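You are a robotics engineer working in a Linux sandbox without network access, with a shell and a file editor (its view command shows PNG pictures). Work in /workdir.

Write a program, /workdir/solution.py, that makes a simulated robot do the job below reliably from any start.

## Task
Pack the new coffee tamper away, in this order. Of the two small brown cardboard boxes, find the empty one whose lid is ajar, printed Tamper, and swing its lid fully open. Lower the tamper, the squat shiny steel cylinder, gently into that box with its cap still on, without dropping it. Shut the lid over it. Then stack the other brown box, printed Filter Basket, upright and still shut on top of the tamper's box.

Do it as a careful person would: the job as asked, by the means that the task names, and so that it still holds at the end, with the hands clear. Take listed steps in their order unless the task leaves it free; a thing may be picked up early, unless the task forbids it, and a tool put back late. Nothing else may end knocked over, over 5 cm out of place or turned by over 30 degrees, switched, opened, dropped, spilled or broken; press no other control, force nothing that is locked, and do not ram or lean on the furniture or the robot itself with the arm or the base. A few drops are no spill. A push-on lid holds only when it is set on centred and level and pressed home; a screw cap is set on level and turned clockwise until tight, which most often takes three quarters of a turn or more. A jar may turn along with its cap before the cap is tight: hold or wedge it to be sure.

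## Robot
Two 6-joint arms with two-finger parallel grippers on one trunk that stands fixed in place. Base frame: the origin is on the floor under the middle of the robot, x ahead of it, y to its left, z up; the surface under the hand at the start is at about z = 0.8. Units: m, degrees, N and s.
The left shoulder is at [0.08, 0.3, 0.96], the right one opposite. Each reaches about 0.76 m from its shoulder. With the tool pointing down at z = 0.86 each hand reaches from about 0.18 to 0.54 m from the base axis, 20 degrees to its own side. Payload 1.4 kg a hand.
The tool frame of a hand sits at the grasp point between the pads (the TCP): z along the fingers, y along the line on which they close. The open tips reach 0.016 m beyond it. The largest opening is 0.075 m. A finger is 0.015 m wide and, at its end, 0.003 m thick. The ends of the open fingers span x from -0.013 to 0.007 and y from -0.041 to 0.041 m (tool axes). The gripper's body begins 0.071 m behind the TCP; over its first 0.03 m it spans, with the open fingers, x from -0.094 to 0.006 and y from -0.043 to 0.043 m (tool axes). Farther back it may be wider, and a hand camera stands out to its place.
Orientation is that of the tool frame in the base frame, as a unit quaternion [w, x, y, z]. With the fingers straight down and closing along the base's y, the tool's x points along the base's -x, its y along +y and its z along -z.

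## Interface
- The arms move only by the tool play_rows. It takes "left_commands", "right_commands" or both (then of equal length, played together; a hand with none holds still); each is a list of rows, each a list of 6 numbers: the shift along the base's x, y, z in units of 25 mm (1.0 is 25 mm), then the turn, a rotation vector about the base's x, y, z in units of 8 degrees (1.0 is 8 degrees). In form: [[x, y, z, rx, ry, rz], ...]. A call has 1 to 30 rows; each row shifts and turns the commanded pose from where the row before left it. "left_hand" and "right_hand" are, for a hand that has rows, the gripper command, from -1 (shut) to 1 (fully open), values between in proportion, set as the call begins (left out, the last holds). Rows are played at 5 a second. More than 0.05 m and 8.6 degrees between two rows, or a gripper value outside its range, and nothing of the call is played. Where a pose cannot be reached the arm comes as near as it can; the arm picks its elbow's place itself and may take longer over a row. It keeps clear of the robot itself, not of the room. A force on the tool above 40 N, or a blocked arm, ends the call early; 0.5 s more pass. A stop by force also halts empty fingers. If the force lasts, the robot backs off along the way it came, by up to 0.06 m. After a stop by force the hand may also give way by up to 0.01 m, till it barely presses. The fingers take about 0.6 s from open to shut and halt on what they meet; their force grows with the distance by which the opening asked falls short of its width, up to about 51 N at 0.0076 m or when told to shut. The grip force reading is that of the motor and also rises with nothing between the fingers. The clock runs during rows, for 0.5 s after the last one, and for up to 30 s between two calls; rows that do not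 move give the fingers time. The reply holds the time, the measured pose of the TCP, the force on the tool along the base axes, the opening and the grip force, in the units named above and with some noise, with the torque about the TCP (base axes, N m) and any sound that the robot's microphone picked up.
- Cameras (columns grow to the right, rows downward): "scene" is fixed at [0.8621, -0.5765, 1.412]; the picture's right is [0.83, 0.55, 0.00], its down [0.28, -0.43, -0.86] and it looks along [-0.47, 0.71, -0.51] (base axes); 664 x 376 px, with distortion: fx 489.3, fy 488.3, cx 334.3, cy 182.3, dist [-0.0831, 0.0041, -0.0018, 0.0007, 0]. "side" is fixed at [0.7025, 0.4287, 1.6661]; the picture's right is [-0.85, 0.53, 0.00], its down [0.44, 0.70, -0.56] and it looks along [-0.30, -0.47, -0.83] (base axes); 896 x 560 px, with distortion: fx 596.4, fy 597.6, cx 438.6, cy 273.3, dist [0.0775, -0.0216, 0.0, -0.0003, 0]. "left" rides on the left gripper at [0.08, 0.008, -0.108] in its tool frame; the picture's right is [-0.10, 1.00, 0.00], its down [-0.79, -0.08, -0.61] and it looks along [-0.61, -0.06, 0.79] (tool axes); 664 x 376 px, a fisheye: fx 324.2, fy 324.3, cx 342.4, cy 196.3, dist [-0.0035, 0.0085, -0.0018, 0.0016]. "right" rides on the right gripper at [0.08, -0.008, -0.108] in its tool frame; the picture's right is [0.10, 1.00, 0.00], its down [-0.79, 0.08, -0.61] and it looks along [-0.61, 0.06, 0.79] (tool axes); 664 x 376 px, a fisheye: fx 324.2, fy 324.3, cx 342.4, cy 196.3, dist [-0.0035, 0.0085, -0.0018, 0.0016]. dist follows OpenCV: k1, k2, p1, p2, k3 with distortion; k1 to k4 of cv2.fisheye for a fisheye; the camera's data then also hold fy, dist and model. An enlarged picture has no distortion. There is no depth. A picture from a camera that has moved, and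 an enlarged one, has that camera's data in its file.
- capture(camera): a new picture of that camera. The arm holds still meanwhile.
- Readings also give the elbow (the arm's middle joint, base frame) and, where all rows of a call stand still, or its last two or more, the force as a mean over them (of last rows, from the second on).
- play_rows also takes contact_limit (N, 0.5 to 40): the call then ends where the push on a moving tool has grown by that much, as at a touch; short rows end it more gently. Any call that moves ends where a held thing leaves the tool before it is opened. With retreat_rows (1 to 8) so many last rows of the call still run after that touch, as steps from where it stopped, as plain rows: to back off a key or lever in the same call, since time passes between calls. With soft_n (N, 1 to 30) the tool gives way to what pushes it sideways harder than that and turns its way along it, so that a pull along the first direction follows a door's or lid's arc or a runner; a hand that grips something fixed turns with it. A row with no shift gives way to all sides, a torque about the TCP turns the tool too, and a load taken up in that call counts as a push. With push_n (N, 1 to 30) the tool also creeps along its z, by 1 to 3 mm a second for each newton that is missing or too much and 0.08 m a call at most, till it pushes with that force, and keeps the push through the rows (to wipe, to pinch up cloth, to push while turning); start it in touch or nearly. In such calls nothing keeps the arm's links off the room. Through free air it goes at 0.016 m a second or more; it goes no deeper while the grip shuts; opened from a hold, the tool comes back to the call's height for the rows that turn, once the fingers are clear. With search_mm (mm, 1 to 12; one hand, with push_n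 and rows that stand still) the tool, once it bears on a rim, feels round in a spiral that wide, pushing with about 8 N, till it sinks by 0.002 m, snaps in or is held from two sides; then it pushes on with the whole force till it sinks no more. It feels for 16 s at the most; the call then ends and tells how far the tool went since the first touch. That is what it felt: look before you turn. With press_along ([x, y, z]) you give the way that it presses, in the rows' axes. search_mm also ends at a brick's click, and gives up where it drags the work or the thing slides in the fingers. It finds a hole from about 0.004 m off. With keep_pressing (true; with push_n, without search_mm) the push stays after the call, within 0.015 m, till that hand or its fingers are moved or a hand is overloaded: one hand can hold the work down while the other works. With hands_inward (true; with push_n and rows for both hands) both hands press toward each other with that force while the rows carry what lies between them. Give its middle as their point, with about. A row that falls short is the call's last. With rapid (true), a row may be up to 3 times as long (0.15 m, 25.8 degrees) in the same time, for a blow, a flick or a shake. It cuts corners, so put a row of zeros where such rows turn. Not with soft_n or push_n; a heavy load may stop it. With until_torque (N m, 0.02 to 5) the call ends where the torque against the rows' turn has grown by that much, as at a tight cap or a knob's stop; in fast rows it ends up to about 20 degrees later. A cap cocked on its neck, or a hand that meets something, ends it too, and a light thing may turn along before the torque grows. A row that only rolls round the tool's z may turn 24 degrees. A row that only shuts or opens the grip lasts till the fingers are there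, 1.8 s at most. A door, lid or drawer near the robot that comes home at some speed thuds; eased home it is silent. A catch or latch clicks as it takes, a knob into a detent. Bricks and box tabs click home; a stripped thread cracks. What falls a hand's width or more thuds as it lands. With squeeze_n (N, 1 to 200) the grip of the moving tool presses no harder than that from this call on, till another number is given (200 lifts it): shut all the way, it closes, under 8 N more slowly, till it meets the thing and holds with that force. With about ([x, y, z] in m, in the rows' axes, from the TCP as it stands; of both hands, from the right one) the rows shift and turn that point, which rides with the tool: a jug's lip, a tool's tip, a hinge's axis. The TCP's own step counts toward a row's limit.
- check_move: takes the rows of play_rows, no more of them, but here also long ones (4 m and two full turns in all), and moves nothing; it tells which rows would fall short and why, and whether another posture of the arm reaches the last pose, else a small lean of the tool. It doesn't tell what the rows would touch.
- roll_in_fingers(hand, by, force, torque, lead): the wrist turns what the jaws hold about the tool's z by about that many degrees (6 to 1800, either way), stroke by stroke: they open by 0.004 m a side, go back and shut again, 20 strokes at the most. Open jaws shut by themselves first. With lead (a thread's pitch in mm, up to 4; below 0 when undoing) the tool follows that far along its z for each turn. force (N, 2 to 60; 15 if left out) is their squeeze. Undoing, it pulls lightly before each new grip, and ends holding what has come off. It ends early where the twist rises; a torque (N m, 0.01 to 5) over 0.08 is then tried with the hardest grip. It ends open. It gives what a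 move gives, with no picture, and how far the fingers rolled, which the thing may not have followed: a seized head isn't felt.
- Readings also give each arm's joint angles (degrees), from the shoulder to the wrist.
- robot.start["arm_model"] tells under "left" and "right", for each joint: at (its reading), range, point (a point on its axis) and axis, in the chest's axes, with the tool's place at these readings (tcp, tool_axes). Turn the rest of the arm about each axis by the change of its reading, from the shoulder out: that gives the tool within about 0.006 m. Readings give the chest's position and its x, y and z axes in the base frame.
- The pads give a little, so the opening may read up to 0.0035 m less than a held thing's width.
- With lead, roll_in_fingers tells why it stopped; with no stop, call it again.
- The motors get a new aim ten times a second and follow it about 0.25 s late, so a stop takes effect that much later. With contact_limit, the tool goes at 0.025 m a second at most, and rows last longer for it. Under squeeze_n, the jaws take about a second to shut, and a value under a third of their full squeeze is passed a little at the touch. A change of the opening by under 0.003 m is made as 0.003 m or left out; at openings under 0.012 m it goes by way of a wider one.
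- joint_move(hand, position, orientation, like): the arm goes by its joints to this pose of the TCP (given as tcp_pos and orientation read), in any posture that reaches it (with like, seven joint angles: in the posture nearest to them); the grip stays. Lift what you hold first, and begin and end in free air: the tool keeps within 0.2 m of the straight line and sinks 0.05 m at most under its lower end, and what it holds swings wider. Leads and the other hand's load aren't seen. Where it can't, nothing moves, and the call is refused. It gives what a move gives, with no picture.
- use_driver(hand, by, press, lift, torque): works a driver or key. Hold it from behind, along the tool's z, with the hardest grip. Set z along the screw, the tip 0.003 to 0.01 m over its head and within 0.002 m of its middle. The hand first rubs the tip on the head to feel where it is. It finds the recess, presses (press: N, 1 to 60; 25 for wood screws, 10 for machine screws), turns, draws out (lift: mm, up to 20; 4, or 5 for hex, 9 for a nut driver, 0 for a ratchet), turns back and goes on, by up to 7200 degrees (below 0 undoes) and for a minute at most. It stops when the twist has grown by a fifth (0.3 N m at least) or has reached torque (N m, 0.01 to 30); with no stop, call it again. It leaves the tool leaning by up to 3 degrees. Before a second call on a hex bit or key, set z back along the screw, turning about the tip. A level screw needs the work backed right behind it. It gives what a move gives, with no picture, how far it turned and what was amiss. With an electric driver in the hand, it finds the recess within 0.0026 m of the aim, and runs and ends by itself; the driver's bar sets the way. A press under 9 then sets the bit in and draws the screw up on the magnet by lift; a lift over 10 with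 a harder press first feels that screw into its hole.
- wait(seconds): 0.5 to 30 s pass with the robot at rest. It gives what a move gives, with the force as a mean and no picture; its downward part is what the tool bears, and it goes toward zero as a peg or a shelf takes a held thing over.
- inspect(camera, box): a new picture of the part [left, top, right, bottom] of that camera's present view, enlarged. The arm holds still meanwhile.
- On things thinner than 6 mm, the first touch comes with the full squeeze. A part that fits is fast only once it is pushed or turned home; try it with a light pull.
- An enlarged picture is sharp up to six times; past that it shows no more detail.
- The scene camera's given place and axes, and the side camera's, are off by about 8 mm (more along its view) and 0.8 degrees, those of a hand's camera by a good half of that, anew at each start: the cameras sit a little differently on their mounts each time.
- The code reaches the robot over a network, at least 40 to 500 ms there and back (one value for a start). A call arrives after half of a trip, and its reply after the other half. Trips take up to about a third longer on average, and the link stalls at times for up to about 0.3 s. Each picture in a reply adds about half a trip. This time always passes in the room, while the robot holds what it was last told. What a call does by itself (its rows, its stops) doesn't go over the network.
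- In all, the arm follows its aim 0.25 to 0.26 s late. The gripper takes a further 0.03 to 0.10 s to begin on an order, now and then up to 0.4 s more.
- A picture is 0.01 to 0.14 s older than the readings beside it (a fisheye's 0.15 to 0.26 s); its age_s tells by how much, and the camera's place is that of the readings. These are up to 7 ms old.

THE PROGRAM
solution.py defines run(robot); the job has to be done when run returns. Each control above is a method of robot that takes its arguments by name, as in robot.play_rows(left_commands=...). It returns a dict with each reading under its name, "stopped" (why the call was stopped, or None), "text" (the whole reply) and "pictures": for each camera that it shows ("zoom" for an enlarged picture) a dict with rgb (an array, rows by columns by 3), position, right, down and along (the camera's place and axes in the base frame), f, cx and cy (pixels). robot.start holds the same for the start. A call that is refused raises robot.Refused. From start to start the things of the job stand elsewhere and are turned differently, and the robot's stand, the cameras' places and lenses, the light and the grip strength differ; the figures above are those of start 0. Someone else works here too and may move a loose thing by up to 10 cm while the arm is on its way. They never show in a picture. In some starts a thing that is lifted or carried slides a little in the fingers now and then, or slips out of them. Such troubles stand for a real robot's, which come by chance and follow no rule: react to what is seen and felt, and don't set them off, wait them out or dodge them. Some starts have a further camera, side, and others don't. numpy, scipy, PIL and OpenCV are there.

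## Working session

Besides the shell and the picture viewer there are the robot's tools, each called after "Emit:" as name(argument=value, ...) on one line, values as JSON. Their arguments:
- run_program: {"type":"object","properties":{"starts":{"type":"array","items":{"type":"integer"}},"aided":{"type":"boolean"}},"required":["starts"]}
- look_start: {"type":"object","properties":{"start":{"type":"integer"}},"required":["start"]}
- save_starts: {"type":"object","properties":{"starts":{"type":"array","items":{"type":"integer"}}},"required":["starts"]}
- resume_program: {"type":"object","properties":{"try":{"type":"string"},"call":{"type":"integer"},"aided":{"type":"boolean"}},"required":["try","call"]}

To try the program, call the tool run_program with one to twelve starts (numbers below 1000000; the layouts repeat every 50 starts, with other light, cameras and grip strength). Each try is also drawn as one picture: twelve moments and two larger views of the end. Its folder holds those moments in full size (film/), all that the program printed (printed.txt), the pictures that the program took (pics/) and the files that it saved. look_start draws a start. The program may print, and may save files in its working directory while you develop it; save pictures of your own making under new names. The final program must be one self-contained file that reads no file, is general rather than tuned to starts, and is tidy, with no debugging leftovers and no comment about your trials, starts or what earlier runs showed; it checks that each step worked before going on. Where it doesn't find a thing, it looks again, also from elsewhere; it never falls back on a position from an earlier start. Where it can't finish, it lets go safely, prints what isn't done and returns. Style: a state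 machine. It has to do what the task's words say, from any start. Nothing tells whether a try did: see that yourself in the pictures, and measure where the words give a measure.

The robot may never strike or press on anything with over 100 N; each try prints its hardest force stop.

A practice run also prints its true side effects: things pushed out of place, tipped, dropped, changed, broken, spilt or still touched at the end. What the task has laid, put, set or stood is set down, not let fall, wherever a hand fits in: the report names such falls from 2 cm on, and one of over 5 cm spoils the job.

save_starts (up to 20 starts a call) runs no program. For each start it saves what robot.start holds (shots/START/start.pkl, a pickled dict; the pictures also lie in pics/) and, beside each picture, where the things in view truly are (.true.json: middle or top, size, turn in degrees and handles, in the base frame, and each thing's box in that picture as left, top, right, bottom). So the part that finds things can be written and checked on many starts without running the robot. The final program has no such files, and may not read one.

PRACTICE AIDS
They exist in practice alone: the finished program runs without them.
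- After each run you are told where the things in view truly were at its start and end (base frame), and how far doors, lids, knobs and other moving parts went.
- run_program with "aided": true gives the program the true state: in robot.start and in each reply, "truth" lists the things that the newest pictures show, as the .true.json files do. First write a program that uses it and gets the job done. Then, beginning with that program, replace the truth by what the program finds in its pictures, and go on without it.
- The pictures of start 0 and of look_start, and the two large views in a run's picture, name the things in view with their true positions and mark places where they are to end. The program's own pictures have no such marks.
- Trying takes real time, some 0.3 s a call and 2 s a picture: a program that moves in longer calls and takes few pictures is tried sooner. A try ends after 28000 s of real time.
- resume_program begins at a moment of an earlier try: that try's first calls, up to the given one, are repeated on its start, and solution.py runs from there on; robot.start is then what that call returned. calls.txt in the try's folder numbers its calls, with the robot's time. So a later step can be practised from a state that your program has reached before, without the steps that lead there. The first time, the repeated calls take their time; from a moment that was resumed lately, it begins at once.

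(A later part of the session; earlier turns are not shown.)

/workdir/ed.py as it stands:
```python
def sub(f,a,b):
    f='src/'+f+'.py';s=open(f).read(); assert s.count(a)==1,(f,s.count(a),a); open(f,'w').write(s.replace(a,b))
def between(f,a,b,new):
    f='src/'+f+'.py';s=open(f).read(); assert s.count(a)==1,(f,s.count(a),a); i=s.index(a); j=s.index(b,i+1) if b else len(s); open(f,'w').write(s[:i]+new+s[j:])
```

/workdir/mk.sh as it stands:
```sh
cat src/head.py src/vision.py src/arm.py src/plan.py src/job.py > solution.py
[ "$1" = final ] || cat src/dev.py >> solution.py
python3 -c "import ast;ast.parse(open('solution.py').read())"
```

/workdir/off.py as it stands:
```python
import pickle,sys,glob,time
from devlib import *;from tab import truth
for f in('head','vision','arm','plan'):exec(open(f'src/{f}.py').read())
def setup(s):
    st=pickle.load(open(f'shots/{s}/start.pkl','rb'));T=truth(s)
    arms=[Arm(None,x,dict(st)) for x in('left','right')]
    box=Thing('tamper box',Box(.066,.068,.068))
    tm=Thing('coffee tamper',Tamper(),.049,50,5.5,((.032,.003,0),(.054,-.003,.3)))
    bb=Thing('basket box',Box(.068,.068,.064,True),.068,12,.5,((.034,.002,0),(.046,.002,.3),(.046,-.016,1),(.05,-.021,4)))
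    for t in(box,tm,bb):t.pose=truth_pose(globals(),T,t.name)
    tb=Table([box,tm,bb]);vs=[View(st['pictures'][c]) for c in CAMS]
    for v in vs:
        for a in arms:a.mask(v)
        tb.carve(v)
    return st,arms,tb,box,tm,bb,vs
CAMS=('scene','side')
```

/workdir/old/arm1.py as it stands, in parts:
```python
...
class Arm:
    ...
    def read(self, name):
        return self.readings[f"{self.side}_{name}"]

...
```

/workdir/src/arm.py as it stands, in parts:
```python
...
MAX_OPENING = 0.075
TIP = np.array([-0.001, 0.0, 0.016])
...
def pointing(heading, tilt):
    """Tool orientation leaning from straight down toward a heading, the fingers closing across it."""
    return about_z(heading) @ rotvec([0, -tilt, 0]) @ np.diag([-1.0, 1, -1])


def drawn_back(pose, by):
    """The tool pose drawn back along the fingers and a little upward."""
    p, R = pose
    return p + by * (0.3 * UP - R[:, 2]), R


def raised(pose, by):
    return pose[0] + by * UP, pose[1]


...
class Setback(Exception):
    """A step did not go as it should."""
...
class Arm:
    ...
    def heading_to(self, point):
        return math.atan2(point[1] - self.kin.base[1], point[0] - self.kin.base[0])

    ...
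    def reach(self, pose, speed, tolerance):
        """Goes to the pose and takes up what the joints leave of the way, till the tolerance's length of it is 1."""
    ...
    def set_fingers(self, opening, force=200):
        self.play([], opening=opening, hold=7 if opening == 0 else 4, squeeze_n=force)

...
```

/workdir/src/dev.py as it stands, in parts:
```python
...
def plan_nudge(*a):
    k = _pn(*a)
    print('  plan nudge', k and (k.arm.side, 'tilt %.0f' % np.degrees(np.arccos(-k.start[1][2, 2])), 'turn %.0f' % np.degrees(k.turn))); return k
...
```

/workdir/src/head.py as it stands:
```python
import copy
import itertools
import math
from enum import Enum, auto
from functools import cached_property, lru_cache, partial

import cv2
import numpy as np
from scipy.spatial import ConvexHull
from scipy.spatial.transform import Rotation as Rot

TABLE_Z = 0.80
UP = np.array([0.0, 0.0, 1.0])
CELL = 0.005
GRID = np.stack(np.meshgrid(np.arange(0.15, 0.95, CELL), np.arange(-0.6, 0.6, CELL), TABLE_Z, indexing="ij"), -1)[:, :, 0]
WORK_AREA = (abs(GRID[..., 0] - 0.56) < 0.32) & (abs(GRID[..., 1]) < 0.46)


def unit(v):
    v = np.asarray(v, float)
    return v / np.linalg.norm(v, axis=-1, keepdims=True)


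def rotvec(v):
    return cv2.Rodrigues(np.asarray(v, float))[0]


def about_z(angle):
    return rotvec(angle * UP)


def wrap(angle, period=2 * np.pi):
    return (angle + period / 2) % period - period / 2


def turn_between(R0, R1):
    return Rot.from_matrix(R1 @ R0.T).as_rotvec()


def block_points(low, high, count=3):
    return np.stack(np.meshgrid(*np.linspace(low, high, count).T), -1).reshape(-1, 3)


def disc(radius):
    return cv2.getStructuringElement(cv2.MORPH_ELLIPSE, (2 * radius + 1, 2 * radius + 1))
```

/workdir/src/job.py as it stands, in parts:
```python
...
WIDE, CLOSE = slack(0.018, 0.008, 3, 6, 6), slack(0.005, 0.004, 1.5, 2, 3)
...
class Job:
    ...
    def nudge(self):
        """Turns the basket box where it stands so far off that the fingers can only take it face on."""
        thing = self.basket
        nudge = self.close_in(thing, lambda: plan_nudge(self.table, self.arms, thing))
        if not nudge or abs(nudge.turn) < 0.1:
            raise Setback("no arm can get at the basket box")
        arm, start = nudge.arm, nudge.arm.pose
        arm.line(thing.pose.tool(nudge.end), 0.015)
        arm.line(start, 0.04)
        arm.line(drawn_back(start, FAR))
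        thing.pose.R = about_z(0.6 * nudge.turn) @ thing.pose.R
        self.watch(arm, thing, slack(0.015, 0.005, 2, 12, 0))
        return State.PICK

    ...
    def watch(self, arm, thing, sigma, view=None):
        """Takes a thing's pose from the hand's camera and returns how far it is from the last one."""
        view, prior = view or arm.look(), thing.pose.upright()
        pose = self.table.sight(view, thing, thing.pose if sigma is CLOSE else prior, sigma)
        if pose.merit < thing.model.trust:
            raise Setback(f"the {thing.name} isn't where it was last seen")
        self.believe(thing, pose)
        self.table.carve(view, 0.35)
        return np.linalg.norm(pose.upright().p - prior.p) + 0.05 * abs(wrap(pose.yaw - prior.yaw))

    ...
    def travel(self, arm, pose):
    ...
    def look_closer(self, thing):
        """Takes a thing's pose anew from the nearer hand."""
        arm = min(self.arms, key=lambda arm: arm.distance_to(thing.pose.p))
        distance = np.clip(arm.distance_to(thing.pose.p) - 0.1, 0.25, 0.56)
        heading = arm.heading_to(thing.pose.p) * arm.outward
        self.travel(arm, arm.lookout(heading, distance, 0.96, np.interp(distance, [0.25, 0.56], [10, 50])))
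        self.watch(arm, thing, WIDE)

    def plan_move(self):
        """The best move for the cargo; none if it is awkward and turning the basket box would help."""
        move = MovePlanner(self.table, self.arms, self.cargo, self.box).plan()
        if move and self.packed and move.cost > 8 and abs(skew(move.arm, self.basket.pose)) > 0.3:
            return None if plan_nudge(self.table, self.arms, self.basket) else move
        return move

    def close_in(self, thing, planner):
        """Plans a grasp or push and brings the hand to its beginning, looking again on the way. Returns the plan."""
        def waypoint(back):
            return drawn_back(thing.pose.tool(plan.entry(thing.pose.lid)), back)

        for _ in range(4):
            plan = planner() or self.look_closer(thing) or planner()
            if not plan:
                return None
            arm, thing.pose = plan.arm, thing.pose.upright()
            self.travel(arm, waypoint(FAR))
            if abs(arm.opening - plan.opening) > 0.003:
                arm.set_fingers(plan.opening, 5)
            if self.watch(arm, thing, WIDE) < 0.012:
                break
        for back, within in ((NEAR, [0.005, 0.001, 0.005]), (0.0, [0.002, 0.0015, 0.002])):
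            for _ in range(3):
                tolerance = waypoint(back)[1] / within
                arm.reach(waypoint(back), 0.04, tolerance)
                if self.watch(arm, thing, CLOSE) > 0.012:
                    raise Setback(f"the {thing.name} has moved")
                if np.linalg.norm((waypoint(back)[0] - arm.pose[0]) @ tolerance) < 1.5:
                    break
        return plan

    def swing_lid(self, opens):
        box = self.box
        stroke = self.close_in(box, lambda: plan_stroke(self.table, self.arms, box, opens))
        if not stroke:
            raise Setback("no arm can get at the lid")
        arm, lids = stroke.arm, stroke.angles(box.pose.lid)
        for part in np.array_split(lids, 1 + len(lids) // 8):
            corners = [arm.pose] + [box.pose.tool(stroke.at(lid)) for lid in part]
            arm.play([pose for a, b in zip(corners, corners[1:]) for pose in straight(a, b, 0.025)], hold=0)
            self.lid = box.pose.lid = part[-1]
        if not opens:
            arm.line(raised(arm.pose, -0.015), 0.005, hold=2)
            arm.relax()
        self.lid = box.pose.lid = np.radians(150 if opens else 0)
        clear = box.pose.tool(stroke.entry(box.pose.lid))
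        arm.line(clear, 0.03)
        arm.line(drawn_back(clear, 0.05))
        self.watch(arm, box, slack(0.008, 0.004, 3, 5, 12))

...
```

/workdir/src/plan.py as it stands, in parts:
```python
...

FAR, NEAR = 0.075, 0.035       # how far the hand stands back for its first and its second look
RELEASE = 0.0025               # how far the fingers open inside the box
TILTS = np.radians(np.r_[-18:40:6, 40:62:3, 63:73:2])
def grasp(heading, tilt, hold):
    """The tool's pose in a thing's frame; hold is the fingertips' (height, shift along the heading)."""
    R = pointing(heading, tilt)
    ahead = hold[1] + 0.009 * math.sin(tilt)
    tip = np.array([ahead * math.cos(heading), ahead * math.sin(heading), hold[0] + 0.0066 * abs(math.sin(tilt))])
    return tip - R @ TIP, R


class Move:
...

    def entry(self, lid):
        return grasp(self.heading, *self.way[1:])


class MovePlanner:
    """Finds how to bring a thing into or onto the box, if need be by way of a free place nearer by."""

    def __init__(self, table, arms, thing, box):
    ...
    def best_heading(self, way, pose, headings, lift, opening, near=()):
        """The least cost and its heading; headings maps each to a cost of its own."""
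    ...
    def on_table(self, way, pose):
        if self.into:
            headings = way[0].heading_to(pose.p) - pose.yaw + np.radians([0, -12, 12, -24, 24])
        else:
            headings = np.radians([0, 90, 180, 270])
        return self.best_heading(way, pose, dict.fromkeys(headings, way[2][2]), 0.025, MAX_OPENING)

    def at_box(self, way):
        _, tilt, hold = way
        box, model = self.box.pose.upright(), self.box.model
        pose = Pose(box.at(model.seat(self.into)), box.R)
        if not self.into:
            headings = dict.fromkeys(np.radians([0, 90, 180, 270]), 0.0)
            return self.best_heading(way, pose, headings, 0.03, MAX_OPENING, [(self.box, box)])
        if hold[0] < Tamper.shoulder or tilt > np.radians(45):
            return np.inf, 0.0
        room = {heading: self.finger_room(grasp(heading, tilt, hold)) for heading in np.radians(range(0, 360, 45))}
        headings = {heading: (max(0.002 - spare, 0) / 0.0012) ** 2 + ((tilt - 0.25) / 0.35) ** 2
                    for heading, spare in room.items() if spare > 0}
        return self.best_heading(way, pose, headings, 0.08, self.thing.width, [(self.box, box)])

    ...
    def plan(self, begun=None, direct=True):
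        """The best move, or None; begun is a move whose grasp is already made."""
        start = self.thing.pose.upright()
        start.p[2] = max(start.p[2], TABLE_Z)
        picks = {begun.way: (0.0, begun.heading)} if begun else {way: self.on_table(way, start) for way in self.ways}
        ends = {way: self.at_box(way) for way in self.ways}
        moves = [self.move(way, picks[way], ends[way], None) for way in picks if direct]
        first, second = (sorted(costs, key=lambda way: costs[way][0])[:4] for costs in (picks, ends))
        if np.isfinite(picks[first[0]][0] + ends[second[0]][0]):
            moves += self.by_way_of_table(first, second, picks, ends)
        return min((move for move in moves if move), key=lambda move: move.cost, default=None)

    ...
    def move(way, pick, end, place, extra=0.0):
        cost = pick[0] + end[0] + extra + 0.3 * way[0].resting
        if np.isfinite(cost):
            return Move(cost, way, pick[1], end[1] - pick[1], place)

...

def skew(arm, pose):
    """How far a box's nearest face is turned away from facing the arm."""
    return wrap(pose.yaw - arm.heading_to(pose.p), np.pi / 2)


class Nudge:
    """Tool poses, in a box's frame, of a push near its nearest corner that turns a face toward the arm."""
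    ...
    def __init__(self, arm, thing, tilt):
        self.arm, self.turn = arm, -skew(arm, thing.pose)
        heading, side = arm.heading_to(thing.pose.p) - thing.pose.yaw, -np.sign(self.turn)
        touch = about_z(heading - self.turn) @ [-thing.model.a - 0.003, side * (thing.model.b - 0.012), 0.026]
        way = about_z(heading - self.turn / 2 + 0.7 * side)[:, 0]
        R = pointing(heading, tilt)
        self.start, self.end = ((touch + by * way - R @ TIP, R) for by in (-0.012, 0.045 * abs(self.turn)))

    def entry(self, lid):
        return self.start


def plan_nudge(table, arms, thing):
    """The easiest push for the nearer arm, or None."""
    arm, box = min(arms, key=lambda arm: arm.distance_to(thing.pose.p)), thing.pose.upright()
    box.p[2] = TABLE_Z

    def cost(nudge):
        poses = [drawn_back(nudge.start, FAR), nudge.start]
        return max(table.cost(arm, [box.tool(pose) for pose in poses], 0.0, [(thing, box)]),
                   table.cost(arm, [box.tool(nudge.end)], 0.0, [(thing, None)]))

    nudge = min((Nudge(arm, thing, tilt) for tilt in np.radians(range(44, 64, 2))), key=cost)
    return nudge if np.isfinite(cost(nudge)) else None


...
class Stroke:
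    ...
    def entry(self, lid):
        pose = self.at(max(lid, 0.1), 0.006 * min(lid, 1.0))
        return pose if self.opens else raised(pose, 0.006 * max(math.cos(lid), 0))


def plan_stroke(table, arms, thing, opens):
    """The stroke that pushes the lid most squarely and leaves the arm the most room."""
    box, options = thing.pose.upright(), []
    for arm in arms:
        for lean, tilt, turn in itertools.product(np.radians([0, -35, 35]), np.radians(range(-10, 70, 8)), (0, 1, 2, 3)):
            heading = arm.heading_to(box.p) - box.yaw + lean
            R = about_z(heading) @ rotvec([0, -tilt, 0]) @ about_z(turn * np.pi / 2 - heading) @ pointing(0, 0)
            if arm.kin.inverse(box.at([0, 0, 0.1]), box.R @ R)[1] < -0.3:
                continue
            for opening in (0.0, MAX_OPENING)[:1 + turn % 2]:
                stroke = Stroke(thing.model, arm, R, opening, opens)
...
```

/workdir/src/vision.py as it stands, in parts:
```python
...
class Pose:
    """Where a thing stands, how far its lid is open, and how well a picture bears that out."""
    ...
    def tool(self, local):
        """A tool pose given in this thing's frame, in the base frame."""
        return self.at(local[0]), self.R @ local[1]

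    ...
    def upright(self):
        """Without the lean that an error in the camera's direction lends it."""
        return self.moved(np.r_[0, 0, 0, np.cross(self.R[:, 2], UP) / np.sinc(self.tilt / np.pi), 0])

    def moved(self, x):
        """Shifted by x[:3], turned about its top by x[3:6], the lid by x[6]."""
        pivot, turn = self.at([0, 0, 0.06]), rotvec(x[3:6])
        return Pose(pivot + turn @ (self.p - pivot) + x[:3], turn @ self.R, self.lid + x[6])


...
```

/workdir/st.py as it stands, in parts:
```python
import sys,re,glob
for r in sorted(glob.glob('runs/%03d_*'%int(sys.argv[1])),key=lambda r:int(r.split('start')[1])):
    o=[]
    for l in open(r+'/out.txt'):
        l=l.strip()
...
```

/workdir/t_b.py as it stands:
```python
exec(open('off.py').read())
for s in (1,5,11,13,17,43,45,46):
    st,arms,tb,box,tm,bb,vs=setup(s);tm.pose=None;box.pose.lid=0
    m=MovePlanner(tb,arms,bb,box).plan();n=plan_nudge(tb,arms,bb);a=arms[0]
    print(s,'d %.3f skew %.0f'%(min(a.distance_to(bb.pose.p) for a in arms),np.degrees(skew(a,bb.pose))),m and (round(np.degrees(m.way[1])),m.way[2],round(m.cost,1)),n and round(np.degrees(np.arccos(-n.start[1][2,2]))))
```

View /workdir/v/a.png

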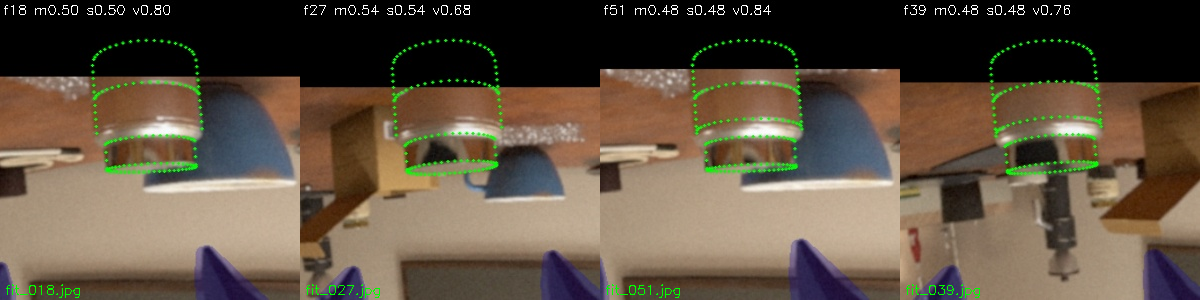

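```bash
cd /workdir && cat > e3.py <<'E'
from ed import *
sub('arm','return p + by * (0.3 * UP - R[:, 2]), R','return p + min(0.3 * by, 0.01) * UP - by * R[:, 2], R')
sub('plan','FAR, NEAR = 0.075, 0.035 ','FAR, NEAR = 0.088, 0.035 ')
sub('plan','''        return grasp(self.heading, *self.way[1:])
''','''        return grasp(self.heading, *self.way[1:])

    def hover(self, model, lid):
        """Just above the thing: from here a finger that misses lands on its top and doesn't push it away."""
        return raised(self.entry(lid), model.height + 0.007 - self.way[2][0])
''')
sub('plan','''    def entry(self, lid):
        return self.start
''','''    def entry(self, lid):
        return self.start

    def hover(self, model, lid):
        return drawn_back(self.start, NEAR)
''')
sub('plan','''        return pose if self.opens else raised(pose, 0.006 * max(math.cos(lid), 0))
''','''        return pose if self.opens else raised(pose, 0.006 * max(math.cos(lid), 0))

    def hover(self, model, lid):
        return drawn_back(self.entry(lid), NEAR)
''')
sub('plan','dict.fromkeys(headings, way[2][2]), 0.025, MAX_OPENING)','dict.fromkeys(headings, way[2][2]), 0.035, MAX_OPENING)')
sub('plan','''        start = self.thing.pose.upright()
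        start.p[2] = max(start.p[2], TABLE_Z)
''','''        start = self.thing.pose.standing()
''')
sub('plan','''thing.pose.upright()
    box.p[2] = TABLE_Z
''','''thing.pose.standing()
''')
sub('plan','box, model = self.box.pose.upright(), self.box.model','box, model = self.box.pose.standing(), self.box.model')
sub('plan','box, options = thing.pose.upright(), []','box, options = thing.pose.standing(), []')
sub('vision','''    def moved(self, x):''','''    def standing(self):
        """Upright and at the table's height, however high the camera has placed it."""
        pose = self.upright()
        pose.p[2] = np.clip(pose.p[2], TABLE_Z, TABLE_Z + 0.004)
        return pose

    def moved(self, x):''')
between('job','    def close_in(','    def swing_lid','''    def close_in(self, thing, planner):
        """Plans a grasp or push and brings the hand to its beginning, looking again on the way. Returns the plan."""
        for _ in range(4):
            plan = planner() or self.look_closer(thing) or planner()
            if not plan:
                return None
            arm = plan.arm
            self.travel(arm, drawn_back(thing.pose.upright().tool(plan.entry(thing.pose.lid)), FAR))
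            if abs(arm.opening - plan.opening) > 0.003:
                arm.set_fingers(plan.opening, 5)
            if self.watch(arm, thing, WIDE) < 0.012:
                break
        first = thing.pose
        for stage, within in ((partial(plan.hover, thing.model), [0.004, 0.001, 0.004]), (plan.entry, [0.002] * 3)):
            for _ in range(3):
                pose = thing.pose.tool(stage(thing.pose.lid))
                tolerance = pose[1] / within
                arm.reach(pose, 0.04, tolerance)
                thing.pose = first
                if self.watch(arm, thing, CLOSE) > 0.015:
                    raise Setback(f"the {thing.name} has moved")
                if np.linalg.norm((thing.pose.tool(stage(thing.pose.lid))[0] - arm.pose[0]) @ tolerance) < 1.4:
                    break
        return plan

''')
E
python3 e3.py && sh mk.sh && python3 t_b.py && grep -n "drawn_back" src/job.py
```

```text
1 d 0.700 skew -24 (61, (0.046, -0.016, 1), np.float64(4.0)) 50
5 d 0.697 skew -4 (61, (0.046, 0.002, 0.3), np.float64(1.0)) 48
11 d 0.706 skew -43 None 50
13 d 0.733 skew 19 (67, (0.046, -0.016, 1), np.float64(5.9)) 54
17 d 0.699 skew 9 (61, (0.046, 0.002, 0.3), np.float64(1.0)) 50
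43 d 0.699 skew -15 (58, (0.046, -0.016, 1), np.float64(3.0)) 50
45 d 0.737 skew -32 None 56
46 d 0.716 skew -1 (61, (0.046, -0.016, 1), np.float64(1.6)) 50
159:        arm.line(drawn_back(start, FAR))
172:        arm.line(drawn_back(arm.pose, FAR))
187:        arm.line(drawn_back(arm.pose, NEAR), opening=MAX_OPENING)
200:        arm.line(drawn_back(arm.pose, NEAR), 0.03)
201:        arm.line(drawn_back(arm.pose, NEAR))
237:                arm.line(drawn_back(arm.pose, 0.05), 0.05)
387:            self.travel(arm, drawn_back(thing.pose.upright().tool(plan.entry(thing.pose.lid)), FAR))
421:        arm.line(drawn_back(clear, 0.05))
```

```bash
cd /workdir && cat > t_r.py <<'E'
exec(open('off.py').read())
st,arms,tb,box,tm,bb,vs=setup(45);a=arms[0];tm.pose=None;box.pose.lid=0
print(a.kin.base,a.kin.shoulder,a.kin.links,a.kin.wrist,np.degrees(a.kin.limits).round())
h=a.heading_to(bb.pose.p)
for hold in((.046,-.016,1),(.05,-.021,4),(.053,-.023,4)):
  o=[]
  for sk in(0,10,16,24,32,43):
    best=None
    for d in np.arange(.66,.8,.002):
        bb.pose=Pose(np.r_[(a.kin.base+d*about_z(h)[:,0])[:2],.8],about_z(h-np.radians(sk)));tb.clutter[:]=0
        mp=MovePlanner(tb,arms,bb,box)
        c=[(mp.best_heading((a,t,hold),bb.pose,{0.:0},.035,MAX_OPENING)[0],round(np.degrees(t))) for t in TILTS[-8:]]
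        if np.isfinite(min(c)[0]):best=(round(d*1000),min(c)[1])
    o.append((sk,best))
  print(hold,o)
E
python3 t_r.py
```

```text
[0.06  0.3   0.919] (np.float64(0.020000249998437525), np.float64(0.9599)) [np.float64(0.26403583090179256), np.float64(0.25218394080511947), np.float64(0.07406700547030323)] [-4.40764255e-02 -2.56133117e-05 -1.66245270e-01] [[-148.  -88.    2.  -88.    2. -118.]
 [ 173.  118.  175.   88.  178.  118.]]
(0.046, -0.016, 1) [(0, (752, 67)), (10, (750, 67)), (16, (744, 67)), (24, (734, 67)), (32, (718, 67)), (43, (690, 67))]
(0.05, -0.021, 4) [(0, (762, 69)), (10, (760, 69)), (16, (754, 69)), (24, (742, 69)), (32, (726, 69)), (43, (698, 69))]
(0.053, -0.023, 4) [(0, (764, 69)), (10, (760, 69)), (16, (756, 69)), (24, (744, 69)), (32, (728, 69)), (43, (698, 69))]
```

```bash
cd /workdir && cat > e4.py <<'E'
from ed import *
between('plan','        self.arm, self.turn = arm, -skew','    def entry(self, lid):\n        return self.start','''        heading, off = arm.heading_to(thing.pose.p) - thing.pose.yaw, skew(arm, thing.pose)
        side = np.sign(off)
        self.arm, self.turn = arm, side * SKEW_LEFT - off
        touch = about_z(heading + off) @ [-thing.model.a - 0.004, side * (thing.model.b - 0.009), 0.026]
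        way = about_z(heading + off + self.turn / 2 + 0.45 * side)[:, 0]
        R = pointing(heading, tilt)
        self.start, self.end = ((touch + by * way - R @ TIP, R) for by in (-0.008, 0.09 * abs(self.turn)))

''')
sub('plan','''def skew(arm, pose):''','''SKEW_LEFT = np.radians(14)      # turning a box further than this pushes it off more than it gains


def skew(arm, pose):''')
sub('plan','''    box.p[2]''','''    box.p[2]''') if 0 else None
sub('plan','''    nudge = min((Nudge(arm''','''    if abs(skew(arm, box)) < SKEW_LEFT + 0.1:
        return None
    nudge = min((Nudge(arm''')
sub('job','if not nudge or abs(nudge.turn) < 0.1:','if not nudge:')
sub('job','about_z(0.6 * nudge.turn)','about_z(nudge.turn)')
sub('job','''        if move and self.packed and move.cost > 8 and abs(skew(move.arm, self.basket.pose)) > 0.3:
            return None if plan_nudge(self.table, self.arms, self.basket) else move
        return move
''','''        awkward = move and self.packed and move.cost > 12
        return None if awkward and plan_nudge(self.table, self.arms, self.basket) else move
''')
sub('job','''        thing.pose.R = about_z(nudge.turn) @ thing.pose.R
''','''        thing.pose = thing.pose.moved(np.r_[0.6 * (arm.lag * 0), 0, 0, nudge.turn, 0])
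''') if 0 else None
E
python3 e4.py && sh mk.sh && python3 t_b.py | head -3
```

```text
1 d 0.700 skew -24 (61, (0.046, -0.016, 1), np.float64(4.0)) 50
5 d 0.697 skew -4 (61, (0.046, 0.002, 0.3), np.float64(1.0)) None
11 d 0.706 skew -43 None 52
```

Emit:
run_program(starts=[11,45,13,3,4,5,6,7], aided=true)

```text
start 11: the program ran to its end; ended at 442 s after 238 calls; force stops 0; side effects: none; picture: runs/019_start11/film.png
truly, at the start (base frame, m): tamper box lid middle [0.55, -0.154, 0.894], turned to 44.3 degrees (shut 0.0, open 150.0); coffee tamper middle [0.701, -0.042, 0.845], turned -70.0 degrees; tamper box middle [0.555, -0.153, 0.834], turned -79.0 degrees; basket box middle [0.764, 0.246, 0.832], turned -47.0 degrees; espresso cup middle [0.575, 0.41, 0.828], turned 180.0 degrees; tamping mat middle [0.61, -0.43, 0.803], turned -86.0 degrees; espresso cup middle [0.59, 0.5, 0.828], turned 110.0 degrees; milk pitcher middle [0.701, 0.385, 0.847], turned 60.0 degrees; basket box lid middle [0.767, 0.249, 0.864], turned to -0.0 degrees (shut 0.0, open 150.0); tamper cap middle [0.701, -0.042, 0.818], turned -70.0 degrees; bubble wrap middle [0.694, -0.019, 0.803], its own corners [[0.645, 0.078, 0.809], [0.647, -0.117, 0.809], [0.753, -0.12, 0.803], [0.745, 0.079, 0.803]], 100% lying open; teaspoon middle [0.765, -0.46, 0.807], turned -10.0 degrees; kitchen scale middle [0.63, -0.66, 0.809], turned -90.0 degrees; brew lever middle [0.647, 0.62, 1.048], turned to -0.0 degrees (shut 0.0, open 62.0); kitchen scale tare button middle [0.544, -0.715, 0.819], slid to -0.0 (shut 0.0, open 0.002)
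truly, at the end (base frame, m): 
truly, parts that move: tamper box lid turns from 0 (shut) to 150 (open) degrees: 44.3 at the start, 13 to 57.8 on the way, 13 at the end; basket box lid turns from 0 (shut) to 150 (open) degrees: -0 at the start, -0 to -0 on the way, -0 at the end; brew lever turns from 0 (shut) to 62 (open) degrees: -0 at the start, -0 to -0 on the way, -0 at the end; kitchen scale tare button slides from 0 (shut) to 2 (open) mm: -0 at the start, -0 to -0 on the way, -0 at the end

start 45: the program ran to its end; ended at 475 s after 284 calls; force stops 0; side effects: spilled 54 ml or g; something was spilt; picture: runs/019_start45/film.png
truly, at the start (base frame, m): tamper box lid middle [0.387, -0.157, 0.894], turned to 44.3 degrees (shut 0.0, open 150.0); coffee tamper middle [0.701, 0.008, 0.845], turned -70.0 degrees; tamper box middle [0.39, -0.162, 0.834], turned -148.0 degrees; basket box middle [0.792, 0.213, 0.832], turned -129.0 degrees; tamping mat middle [0.61, -0.38, 0.803], turned -86.0 degrees; espresso cup middle [0.575, 0.46, 0.828], turned 180.0 degrees; espresso cup middle [0.59, 0.55, 0.828], turned 110.0 degrees; milk pitcher middle [0.701, 0.435, 0.847], turned 60.0 degrees; kitchen scale middle [0.63, -0.61, 0.809], turned -90.0 degrees; kitchen scale tare button middle [0.544, -0.665, 0.819], slid to -0.0 (shut 0.0, open 0.002); bubble wrap middle [0.694, 0.031, 0.803], its own corners [[0.645, 0.128, 0.809], [0.647, -0.067, 0.809], [0.753, -0.07, 0.803], [0.745, 0.129, 0.803]], 100% lying open; basket box lid middle [0.795, 0.21, 0.864], turned to -0.0 degrees (shut 0.0, open 150.0); teaspoon middle [0.765, -0.41, 0.807], turned -10.0 degrees; tamper cap middle [0.701, 0.008, 0.818], turned -70.0 degrees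; sugar bowl middle [0.79, -0.495, 0.82], turned -90.0 degrees
truly, at the end (base frame, m): tamper box lid middle [0.384, -0.164, 0.868], turned to -0.0 degrees (shut 0.0, open 150.0); coffee tamper middle [0.382, -0.161, 0.842], turned -131.0 degrees; tamper box middle [0.382, -0.161, 0.834], turned -149.0 degrees; basket box middle [0.439, 0.041, 0.832], turned -151.0 degrees; tamper cap middle [0.382, -0.161, 0.815], turned -131.0 degrees; basket box lid middle [0.442, 0.037, 0.864], turned to -0.0 degrees (shut 0.0, open 150.0); espresso cup middle [0.575, 0.46, 0.828], turned 180.0 degrees; tamping mat middle [0.61, -0.38, 0.803], turned -86.0 degrees; espresso cup middle [0.59, 0.55, 0.828], turned 110.0 degrees
truly, parts that move: tamper box lid turns from 0 (shut) to 150 (open) degrees: 44.3 at the start, -0 to 150 on the way, -0 at the end; kitchen scale tare button slides from 0 (shut) to 2 (open) mm: -0 at the start, -0 to -0 on the way, -0 at the end; basket box lid turns from 0 (shut) to 150 (open) degrees: -0 at the start, -0 to 1.3 on the way, -0 at the end; steam wand turns from 0 (shut) to 55 (open) degrees: -0 at the start, -0 to -0 on the way, -0 at the end; brew lever turns from 0 (shut) to 62 (open) degrees: -0 at the start, -0 to -0 on the way, -0 at the end; steam knob turns from 0 (shut) to 120 (open) degrees: 0 at the start, 0 to 0 on the way, 0 at the end

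start 13: the program ran to its end; ended at 409 s after 249 calls; force stops 0; side effects: none; picture: runs/019_start13/film.png
truly, at the start (base frame, m): tamper box lid middle [0.522, -0.189, 0.894], turned to 44.3 degrees (shut 0.0, open 150.0); coffee tamper middle [0.751, 0.058, 0.845], turned -70.0 degrees; tamper box middle [0.527, -0.188, 0.834], turned -83.0 degrees; basket box middle [0.79, 0.237, 0.832], turned 104.0 degrees; tamping mat middle [0.66, -0.33, 0.803], turned -86.0 degrees; espresso cup middle [0.625, 0.51, 0.828], turned 180.0 degrees; kitchen scale tare button middle [0.594, -0.615, 0.819], slid to -0.0 (shut 0.0, open 0.002); espresso cup middle [0.64, 0.6, 0.828], turned 110.0 degrees; kitchen scale middle [0.68, -0.56, 0.809], turned -90.0 degrees; basket box lid middle [0.786, 0.236, 0.864], turned to -0.0 degrees (shut 0.0, open 150.0); milk pitcher middle [0.751, 0.485, 0.847], turned 60.0 degrees; bubble wrap middle [0.744, 0.081, 0.803], its own corners [[0.695, 0.178, 0.809], [0.697, -0.017, 0.809], [0.803, -0.02, 0.803], [0.795, 0.179, 0.803]], 100% lying open; tamper cap middle [0.751, 0.058, 0.818], turned -70.0 degrees; teaspoon middle [0.815, -0.36, 0.807], turned -10.0 degrees
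truly, at the end (base frame, m): tamper box lid middle [0.521, -0.172, 0.868], turned to -0.0 degrees (shut 0.0, open 150.0); tamper box middle [0.517, -0.173, 0.834], turned -74.0 degrees; basket box middle [0.515, -0.173, 0.901], turned 17.0 degrees; basket box lid middle [0.513, -0.169, 0.934], turned to -0.0 degrees (shut 0.0, open 150.0); tamping mat middle [0.66, -0.33, 0.803], turned -86.0 degrees; espresso cup middle [0.625, 0.51, 0.828], turned 180.0 degrees
truly, parts that move: tamper box lid turns from 0 (shut) to 150 (open) degrees: 44.3 at the start, 0 to 150 on the way, -0 at the end; kitchen scale tare button slides from 0 (shut) to 2 (open) mm: -0 at the start, -0 to -0 on the way, -0 at the end; basket box lid turns from 0 (shut) to 150 (open) degrees: -0 at the start, -0 to -0 on the way, -0 at the end; steam wand turns from 0 (shut) to 55 (open) degrees: -0 at the start, -0 to -0 on the way, -0 at the end

start 3: the program ran to its end; ended at 325 s after 201 calls; force stops 0; side effects: none; picture: runs/019_start3/film.png
truly, at the start (base frame, m): tamper box lid middle [0.419, -0.153, 0.894], turned to 44.3 degrees (shut 0.0, open 150.0); coffee tamper middle [0.701, -0.092, 0.845], turned -70.0 degrees; tamper box middle [0.424, -0.152, 0.834], turned -76.0 degrees; basket box middle [0.722, 0.17, 0.832], turned 170.0 degrees; espresso cup middle [0.575, 0.36, 0.828], turned 180.0 degrees; espresso cup middle [0.59, 0.45, 0.828], turned 110.0 degrees; tamping mat middle [0.61, -0.48, 0.803], turned -86.0 degrees; milk pitcher middle [0.701, 0.335, 0.847], turned 60.0 degrees; basket box lid middle [0.721, 0.166, 0.864], turned to -0.0 degrees (shut 0.0, open 150.0); tamper cap middle [0.701, -0.092, 0.818], turned -70.0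 degrees; bubble wrap middle [0.694, -0.069, 0.803], its own corners [[0.645, 0.028, 0.809], [0.647, -0.167, 0.809], [0.753, -0.17, 0.803], [0.745, 0.029, 0.803]], 100% lying open; brew lever middle [0.647, 0.57, 1.048], turned to -0.0 degrees (shut 0.0, open 62.0)
truly, at the end (base frame, m): tamper box lid middle [0.35, -0.228, 0.888], turned to 150.0 degrees (shut 0.0, open 150.0); coffee tamper middle [0.393, -0.053, 0.84], turned -62.0 degrees; tamper box middle [0.412, -0.213, 0.834], turned -76.0 degrees; basket box middle [0.722, 0.17, 0.832], turned 170.0 degrees; tamper cap middle [0.393, -0.053, 0.813], turned -62.0 degrees; espresso cup middle [0.575, 0.36, 0.828], turned 180.0 degrees; espresso cup middle [0.59, 0.45, 0.828], turned 110.0 degrees; tamping mat middle [0.61, -0.48, 0.803], turned -86.0 degrees
truly, parts that move: tamper box lid turns from 0 (shut) to 150 (open) degrees: 44.3 at the start, 41.9 to 150 on the way, 150 at the end; basket box lid turns from 0 (shut) to 150 (open) degrees: -0 at the start, -0 to -0 on the way, -0 at the end; brew lever turns from 0 (shut) to 62 (open) degrees: -0 at the start, -0 to -0 on the way, -0 at the end; kitchen scale tare button slides from 0 (shut) to 2 (open) mm: -0 at the start, -0 to -0 on the way, -0 at the end

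start 4: the program ran to its end; ended at 279 s after 176 calls; force stops 0; side effects: none; picture: runs/019_start4/film.png
truly, at the start (base frame, m): tamper box lid middle [0.38, -0.163, 0.894], turned to 44.3 degrees (shut 0.0, open 150.0); coffee tamper middle [0.701, -0.042, 0.845], turned -70.0 degrees; tamper box middle [0.377, -0.159, 0.834], turned 39.0 degrees; basket box middle [0.5, 0.165, 0.832], turned 15.0 degrees; basket box lid middle [0.499, 0.169, 0.864], turned to -0.0 degrees (shut 0.0, open 150.0); espresso cup middle [0.575, 0.41, 0.828], turned 180.0 degrees; tamping mat middle [0.61, -0.43, 0.803], turned -86.0 degrees; espresso cup middle [0.59, 0.5, 0.828], turned 110.0 degrees; milk pitcher middle [0.701, 0.385, 0.847], turned 60.0 degrees; tamper cap middle [0.701, -0.042, 0.818], turned -70.0 degrees; bubble wrap middle [0.694, -0.019, 0.803], its own corners [[0.645, 0.078, 0.809], [0.647, -0.117, 0.809], [0.753, -0.12, 0.803], [0.745, 0.079, 0.803]], 100% lying open; teaspoon middle [0.765, -0.46, 0.807], turned -10.0 degrees; brew lever middle [0.647, 0.62, 1.048], turned to -0.0 degrees (shut 0.0, open 62.0); kitchen scale middle [0.63, -0.66, 0.809], turned -90.0 degrees; kitchen scale tare button middle [0.544, -0.715, 0.819], slid to -0.0 (shut 0.0, open 0.002)
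truly, at the end (base frame, m): tamper box lid middle [0.376, -0.156, 0.868], turned to -0.0 degrees (shut 0.0, open 150.0); tamper box middle [0.379, -0.16, 0.834], turned 39.0 degrees; basket box middle [0.381, -0.16, 0.901], turned -50.0 degrees; basket box lid middle [0.384, -0.157, 0.934], turned to -0.0 degrees (shut 0.0, open 150.0); espresso cup middle [0.575, 0.41, 0.828], turned 180.0 degrees; espresso cup middle [0.59, 0.5, 0.828], turned 110.0 degrees; tamping mat middle [0.61, -0.43, 0.803], turned -86.0 degrees
truly, parts that move: tamper box lid turns from 0 (shut) to 150 (open) degrees: 44.3 at the start, -0 to 150 on the way, -0 at the end; basket box lid turns from 0 (shut) to 150 (open) degrees: -0 at the start, -0 to -0 on the way, -0 at the end; brew lever turns from 0 (shut) to 62 (open) degrees: -0 at the start, -0 to -0 on the way, -0 at the end; kitchen scale tare button slides from 0 (shut) to 2 (open) mm: -0 at the start, -0 to -0 on the way, -0 at the end

start 5: the program ran to its end; ended at 452 s after 224 calls; force stops 0; side effects: none; picture: runs/019_start5/film.png
truly, at the start (base frame, m): tamper box lid middle [0.399, -0.112, 0.894], turned to 44.3 degrees (shut 0.0, open 150.0); coffee tamper middle [0.701, 0.008, 0.845], turned -70.0 degrees; tamper box middle [0.404, -0.114, 0.834], turned -115.0 degrees; basket box middle [0.754, 0.239, 0.832], turned 81.0 degrees; tamping mat middle [0.61, -0.38, 0.803], turned -86.0 degrees; espresso cup middle [0.575, 0.46, 0.828], turned 180.0 degrees; espresso cup middle [0.59, 0.55, 0.828], turned 110.0 degrees; milk pitcher middle [0.701, 0.435, 0.847], turned 60.0 degrees; basket box lid middle [0.75, 0.24, 0.864], turned to -0.0 degrees (shut 0.0, open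 150.0); kitchen scale middle [0.63, -0.61, 0.809], turned -90.0 degrees; kitchen scale tare button middle [0.544, -0.665, 0.819], slid to -0.0 (shut 0.0, open 0.002); bubble wrap middle [0.694, 0.031, 0.803], its own corners [[0.645, 0.128, 0.809], [0.647, -0.067, 0.809], [0.753, -0.07, 0.803], [0.745, 0.129, 0.803]], 100% lying open; teaspoon middle [0.765, -0.41, 0.807], turned -10.0 degrees; tamper cap middle [0.701, 0.008, 0.818], turned -70.0 degrees; sugar bowl middle [0.79, -0.495, 0.82], turned -90.0 degrees
truly, at the end (base frame, m): tamper box lid middle [0.408, -0.117, 0.868], turned to -0.0 degrees (shut 0.0, open 150.0); tamper box middle [0.404, -0.115, 0.834], turned -114.0 degrees; basket box middle [0.474, 0.045, 0.832], turned 56.0 degrees; basket box lid middle [0.471, 0.047, 0.865], turned to 0.3 degrees (shut 0.0, open 150.0); espresso cup middle [0.575, 0.46, 0.828], turned 180.0 degrees; tamping mat middle [0.61, -0.38, 0.803], turned -86.0 degrees; espresso cup middle [0.59, 0.55, 0.828], turned 110.0 degrees
truly, parts that move: tamper box lid turns from 0 (shut) to 150 (open) degrees: 44.3 at the start, -0 to 150 on the way, -0 at the end; basket box lid turns from 0 (shut) to 150 (open) degrees: -0 at the start, -0 to 0.6 on the way, 0.3 at the end; kitchen scale tare button slides from 0 (shut) to 2 (open) mm: -0 at the start, -0 to -0 on the way, -0 at the end; steam wand turns from 0 (shut) to 55 (open) degrees: -0 at the start, -0 to -0 on the way, -0 at the end; steam knob turns from 0 (shut) to 120 (open) degrees: 0 at the start, 0 to 0 on the way, 0 at the end; brew lever turns from 0 (shut) to 62 (open) degrees: -0 at the start, -0 to -0 on the way, -0 at the end; piston rod slides from 0 (shut) to 36 (open) mm: -0 at the start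, -0 to -0 on the way, -0 at the end

start 6: the program ran to its end; ended at 339 s after 214 calls; force stops 0; side effects: basket box tipped; double basket tipped; picture: runs/019_start6/film.png
truly, at the start (base frame, m): tamper box lid middle [0.317, -0.12, 0.894], turned to 44.3 degrees (shut 0.0, open 150.0); coffee tamper middle [0.651, 0.058, 0.845], turned -70.0 degrees; tamper box middle [0.317, -0.115, 0.834], turned 2.0 degrees; basket box middle [0.646, 0.243, 0.832], turned -81.0 degrees; tamping mat middle [0.56, -0.33, 0.803], turned -86.0 degrees; espresso cup middle [0.525, 0.51, 0.828], turned 180.0 degrees; basket box lid middle [0.65, 0.244, 0.864], turned to -0.0 degrees (shut 0.0, open 150.0); kitchen scale middle [0.58, -0.56, 0.809], turned -90.0 degrees; milk pitcher middle [0.651, 0.485, 0.847], turned 60.0 degrees; espresso cup middle [0.54, 0.6, 0.828], turned 110.0 degrees; kitchen scale tare button middle [0.494, -0.615, 0.819], slid to -0.0 (shut 0.0, open 0.002); bubble wrap middle [0.644, 0.081, 0.803], its own corners [[0.595, 0.178, 0.809], [0.597, -0.017, 0.809], [0.703, -0.02, 0.803], [0.695, 0.179, 0.803]], 100% lying open; teaspoon middle [0.715, -0.36, 0.807], turned -10.0 degrees; tamper cap middle [0.651, 0.058, 0.818], turned -70.0 degrees; sugar bowl middle [0.74, -0.445, 0.82], turned -90.0 degrees; latte cup middle [0.756, 0.071, 0.839], turned -90.0 degrees
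truly, at the end (base frame, m): tamper box lid middle [0.318, -0.112, 0.868], turned to -0.0 degrees (shut 0.0, open 150.0); tamper box middle [0.318, -0.117, 0.834], turned 1.0 degrees; basket box middle [0.319, -0.115, 0.903], turned -180.0 degrees; basket box lid middle [0.319, -0.147, 0.899], turned to 0.0 degrees (shut 0.0, open 150.0); tamping mat middle [0.56, -0.33, 0.803], turned -86.0 degrees; espresso cup middle [0.525, 0.51, 0.828], turned 180.0 degrees; kitchen scale tare button middle [0.494, -0.615, 0.819], slid to -0.0 (shut 0.0, open 0.002); espresso cup middle [0.54, 0.6, 0.828], turned 110.0 degrees; kitchen scale middle [0.58, -0.56, 0.809], turned -90.0 degrees
truly, parts that move: tamper box lid turns from 0 (shut) to 150 (open) degrees: 44.3 at the start, -0 to 150 on the way, -0 at the end; basket box lid turns from 0 (shut) to 150 (open) degrees: -0 at the start, -0 to 0.4 on the way, 0 at the end; kitchen scale tare button slides from 0 (shut) to 2 (open) mm: -0 at the start, -0 to -0 on the way, -0 at the end; steam wand turns from 0 (shut) to 55 (open) degrees: -0 at the start, -0 to -0 on the way, -0 at the end

start 7: the program ran to its end; ended at 321 s after 157 calls; force stops 0; side effects: none; picture: runs/019_start7/film.png
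truly, at the start (base frame, m): tamper box lid middle [0.374, -0.217, 0.894], turned to 44.3 degrees (shut 0.0, open 150.0); coffee tamper middle [0.651, -0.042, 0.845], turned -70.0 degrees; tamper box middle [0.374, -0.222, 0.834], turned 176.0 degrees; basket box middle [0.707, 0.132, 0.832], turned -33.0 degrees; espresso cup middle [0.525, 0.41, 0.828], turned 180.0 degrees; tamping mat middle [0.56, -0.43, 0.803], turned -86.0 degrees; espresso cup middle [0.54, 0.5, 0.828], turned 110.0 degrees; milk pitcher middle [0.651, 0.385, 0.847], turned 60.0 degrees; basket box lid middle [0.709, 0.136, 0.864], turned to -0.0 degrees (shut 0.0, open 150.0); tamper cap middle [0.651, -0.042, 0.818], turned -70.0 degrees; bubble wrap middle [0.644, -0.019, 0.803], its own corners [[0.595, 0.078, 0.809], [0.597, -0.117, 0.809], [0.703, -0.12, 0.803], [0.695, 0.079, 0.803]], 100% lying open; teaspoon middle [0.715, -0.46, 0.807], turned -10.0 degrees; brew lever middle [0.597, 0.62, 1.048], turned to -0.0 degrees (shut 0.0, open 62.0); kitchen scale middle [0.58, -0.66, 0.809], turned -90.0 degrees; sugar bowl middle [0.74, -0.545, 0.82], turned -90.0 degrees; kitchen scale tare button middle [0.494, -0.715, 0.819], slid to -0.0 (shut 0.0, open 0.002)
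truly, at the end (base frame, m): tamper box lid middle [0.375, -0.223, 0.868], turned to -0.0 degrees (shut 0.0, open 150.0); tamper box middle [0.375, -0.219, 0.834], turned 176.0 degrees; basket box middle [0.372, -0.219, 0.901], turned -99.0 degrees; basket box lid middle [0.377, -0.22, 0.933], turned to -0.0 degrees (shut 0.0, open 150.0); espresso cup middle [0.525, 0.41, 0.828], turned 180.0 degrees; tamping mat middle [0.56, -0.43, 0.803], turned -86.0 degrees; espresso cup middle [0.54, 0.5, 0.828], turned 110.0 degrees; milk pitcher middle [0.651, 0.385, 0.847], turned 60.0 degrees; brew lever middle [0.597, 0.62, 1.048], turned to -0.0 degrees (shut 0.0, open 62.0)
truly, parts that move: tamper box lid turns from 0 (shut) to 150 (open) degrees: 44.3 at the start, -0 to 150 on the way, -0 at the end; basket box lid turns from 0 (shut) to 150 (open) degrees: -0 at the start, -0 to -0 on the way, -0 at the end; brew lever turns from 0 (shut) to 62 (open) degrees: -0 at the start, -0 to -0 on the way, -0 at the end; kitchen scale tare button slides from 0 (shut) to 2 (open) mm: -0 at the start, -0 to -0 on the way, -0 at the end; steam wand turns from 0 (shut) to 55 (open) degrees: -0 at the start, -0 to -0 on the way, -0 at the end; steam knob turns from 0 (shut) to 120 (open) degrees: 0 at the start, 0 to 0 on the way, 0 at the end
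```

```bash
cd /workdir; python3 st.py 19
```

```text
019_start3  SUR6 OPEN12 <the tamper box isn't where it was last seen> REC25 SUR29 OPEN36 PICK60 ASIDE78 PICK87 IN102 <the tamper has met the rim> REC115 SUR118 IN122 <the tamper has met the rim> REC142 SUR145 IN149 <the tamper has met the rim> REC163 SUR166 IN170 <the tamper has met the rim> GIVE_UP185 <lower the tamper into it; shut its lid; stack the basket box on it.> ASIDE185 REC197 cpu 24 
019_start4  SUR6 OPEN13 PICK32 ASIDE53 PICK66 IN78 SHUT115 PICK136 STACK153 CHECK173 <OK> cpu 27 
019_start5  SUR6 OPEN15 PICK34 ASIDE50 PICK63 IN77 SHUT112 {#128'heard: thud']} PICK132 STACK146 <the box isn't under the hand> REC156 SUR160 STACK165 <the box isn't under the hand> REC171 SUR175 STACK178 <the box isn't under the hand> REC183 SUR187 STACK190 <the box isn't under the hand> REC196 SUR200 STACK203 <the box isn't under the hand> GIVE_UP209 <stack the basket box on it.> ASIDE209 REC220 cpu 40 
019_start6  SUR6 OPEN12 PICK30 ASIDE49 PICK64 IN74 SHUT99 {#117'heard: thud']} PICK121 STACK141 <the basket box isn't where it was last seen> REC167 SUR171 PICK176 STACK195 CHECK211 <OK> cpu 27 
019_start7  SUR6 OPEN14 PICK32 ASIDE44 PICK58 IN68 SHUT94 {#110'heard: thud']} PICK114 STACK132 CHECK154 <OK> cpu 24 
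019_start11  SUR6 OPEN12 <the tamper box isn't where it was last seen> REC36 SUR40 PICK49 ASIDE66 PICK80 IN93 <the tamper box isn't where it was last seen> REC96 SUR99 ASIDE110 PICK124 IN135 <the tamper box isn't where it was last seen> REC138 SUR141 ASIDE151 PICK165 IN177 <the tamper box isn't where it was last seen> REC180 SUR183 ASIDE193 PICK207 IN217 <the tamper box isn't where it was last seen> GIVE_UP220 <lower the tamper into it; shut its lid; stack the basket box on it.> ASIDE220 REC234 cpu 65 
019_start13  SUR6 OPEN12 PICK33 ASIDE43 PICK59 IN75 <the tamper has met the rim> REC92 SUR95 IN99 <the tamper has met the rim> REC131 SUR134 IN138 SHUT168 {#192'heard: thud']} <the lid is not shut> REC196 SUR200 PICK204 STACK229 CHECK246 <OK> cpu 23 
019_start45  SUR6 OPEN12 PICK35 ASIDE47 PICK63 IN74 <the tamper has met the rim> REC96 SUR99 IN103 <the tamper has met the rim> REC123 SUR126 IN130 <the tamper has met the rim> REC144 SUR147 IN151 <the tamper has met the rim> REC174 SUR177 IN181 SHUT208 PICK228 NUDGE231 PICK250 STACK269 <the box has moved> GIVE_UP272 <stack the basket box on it.> ASIDE272 REC280 cpu 26 
```

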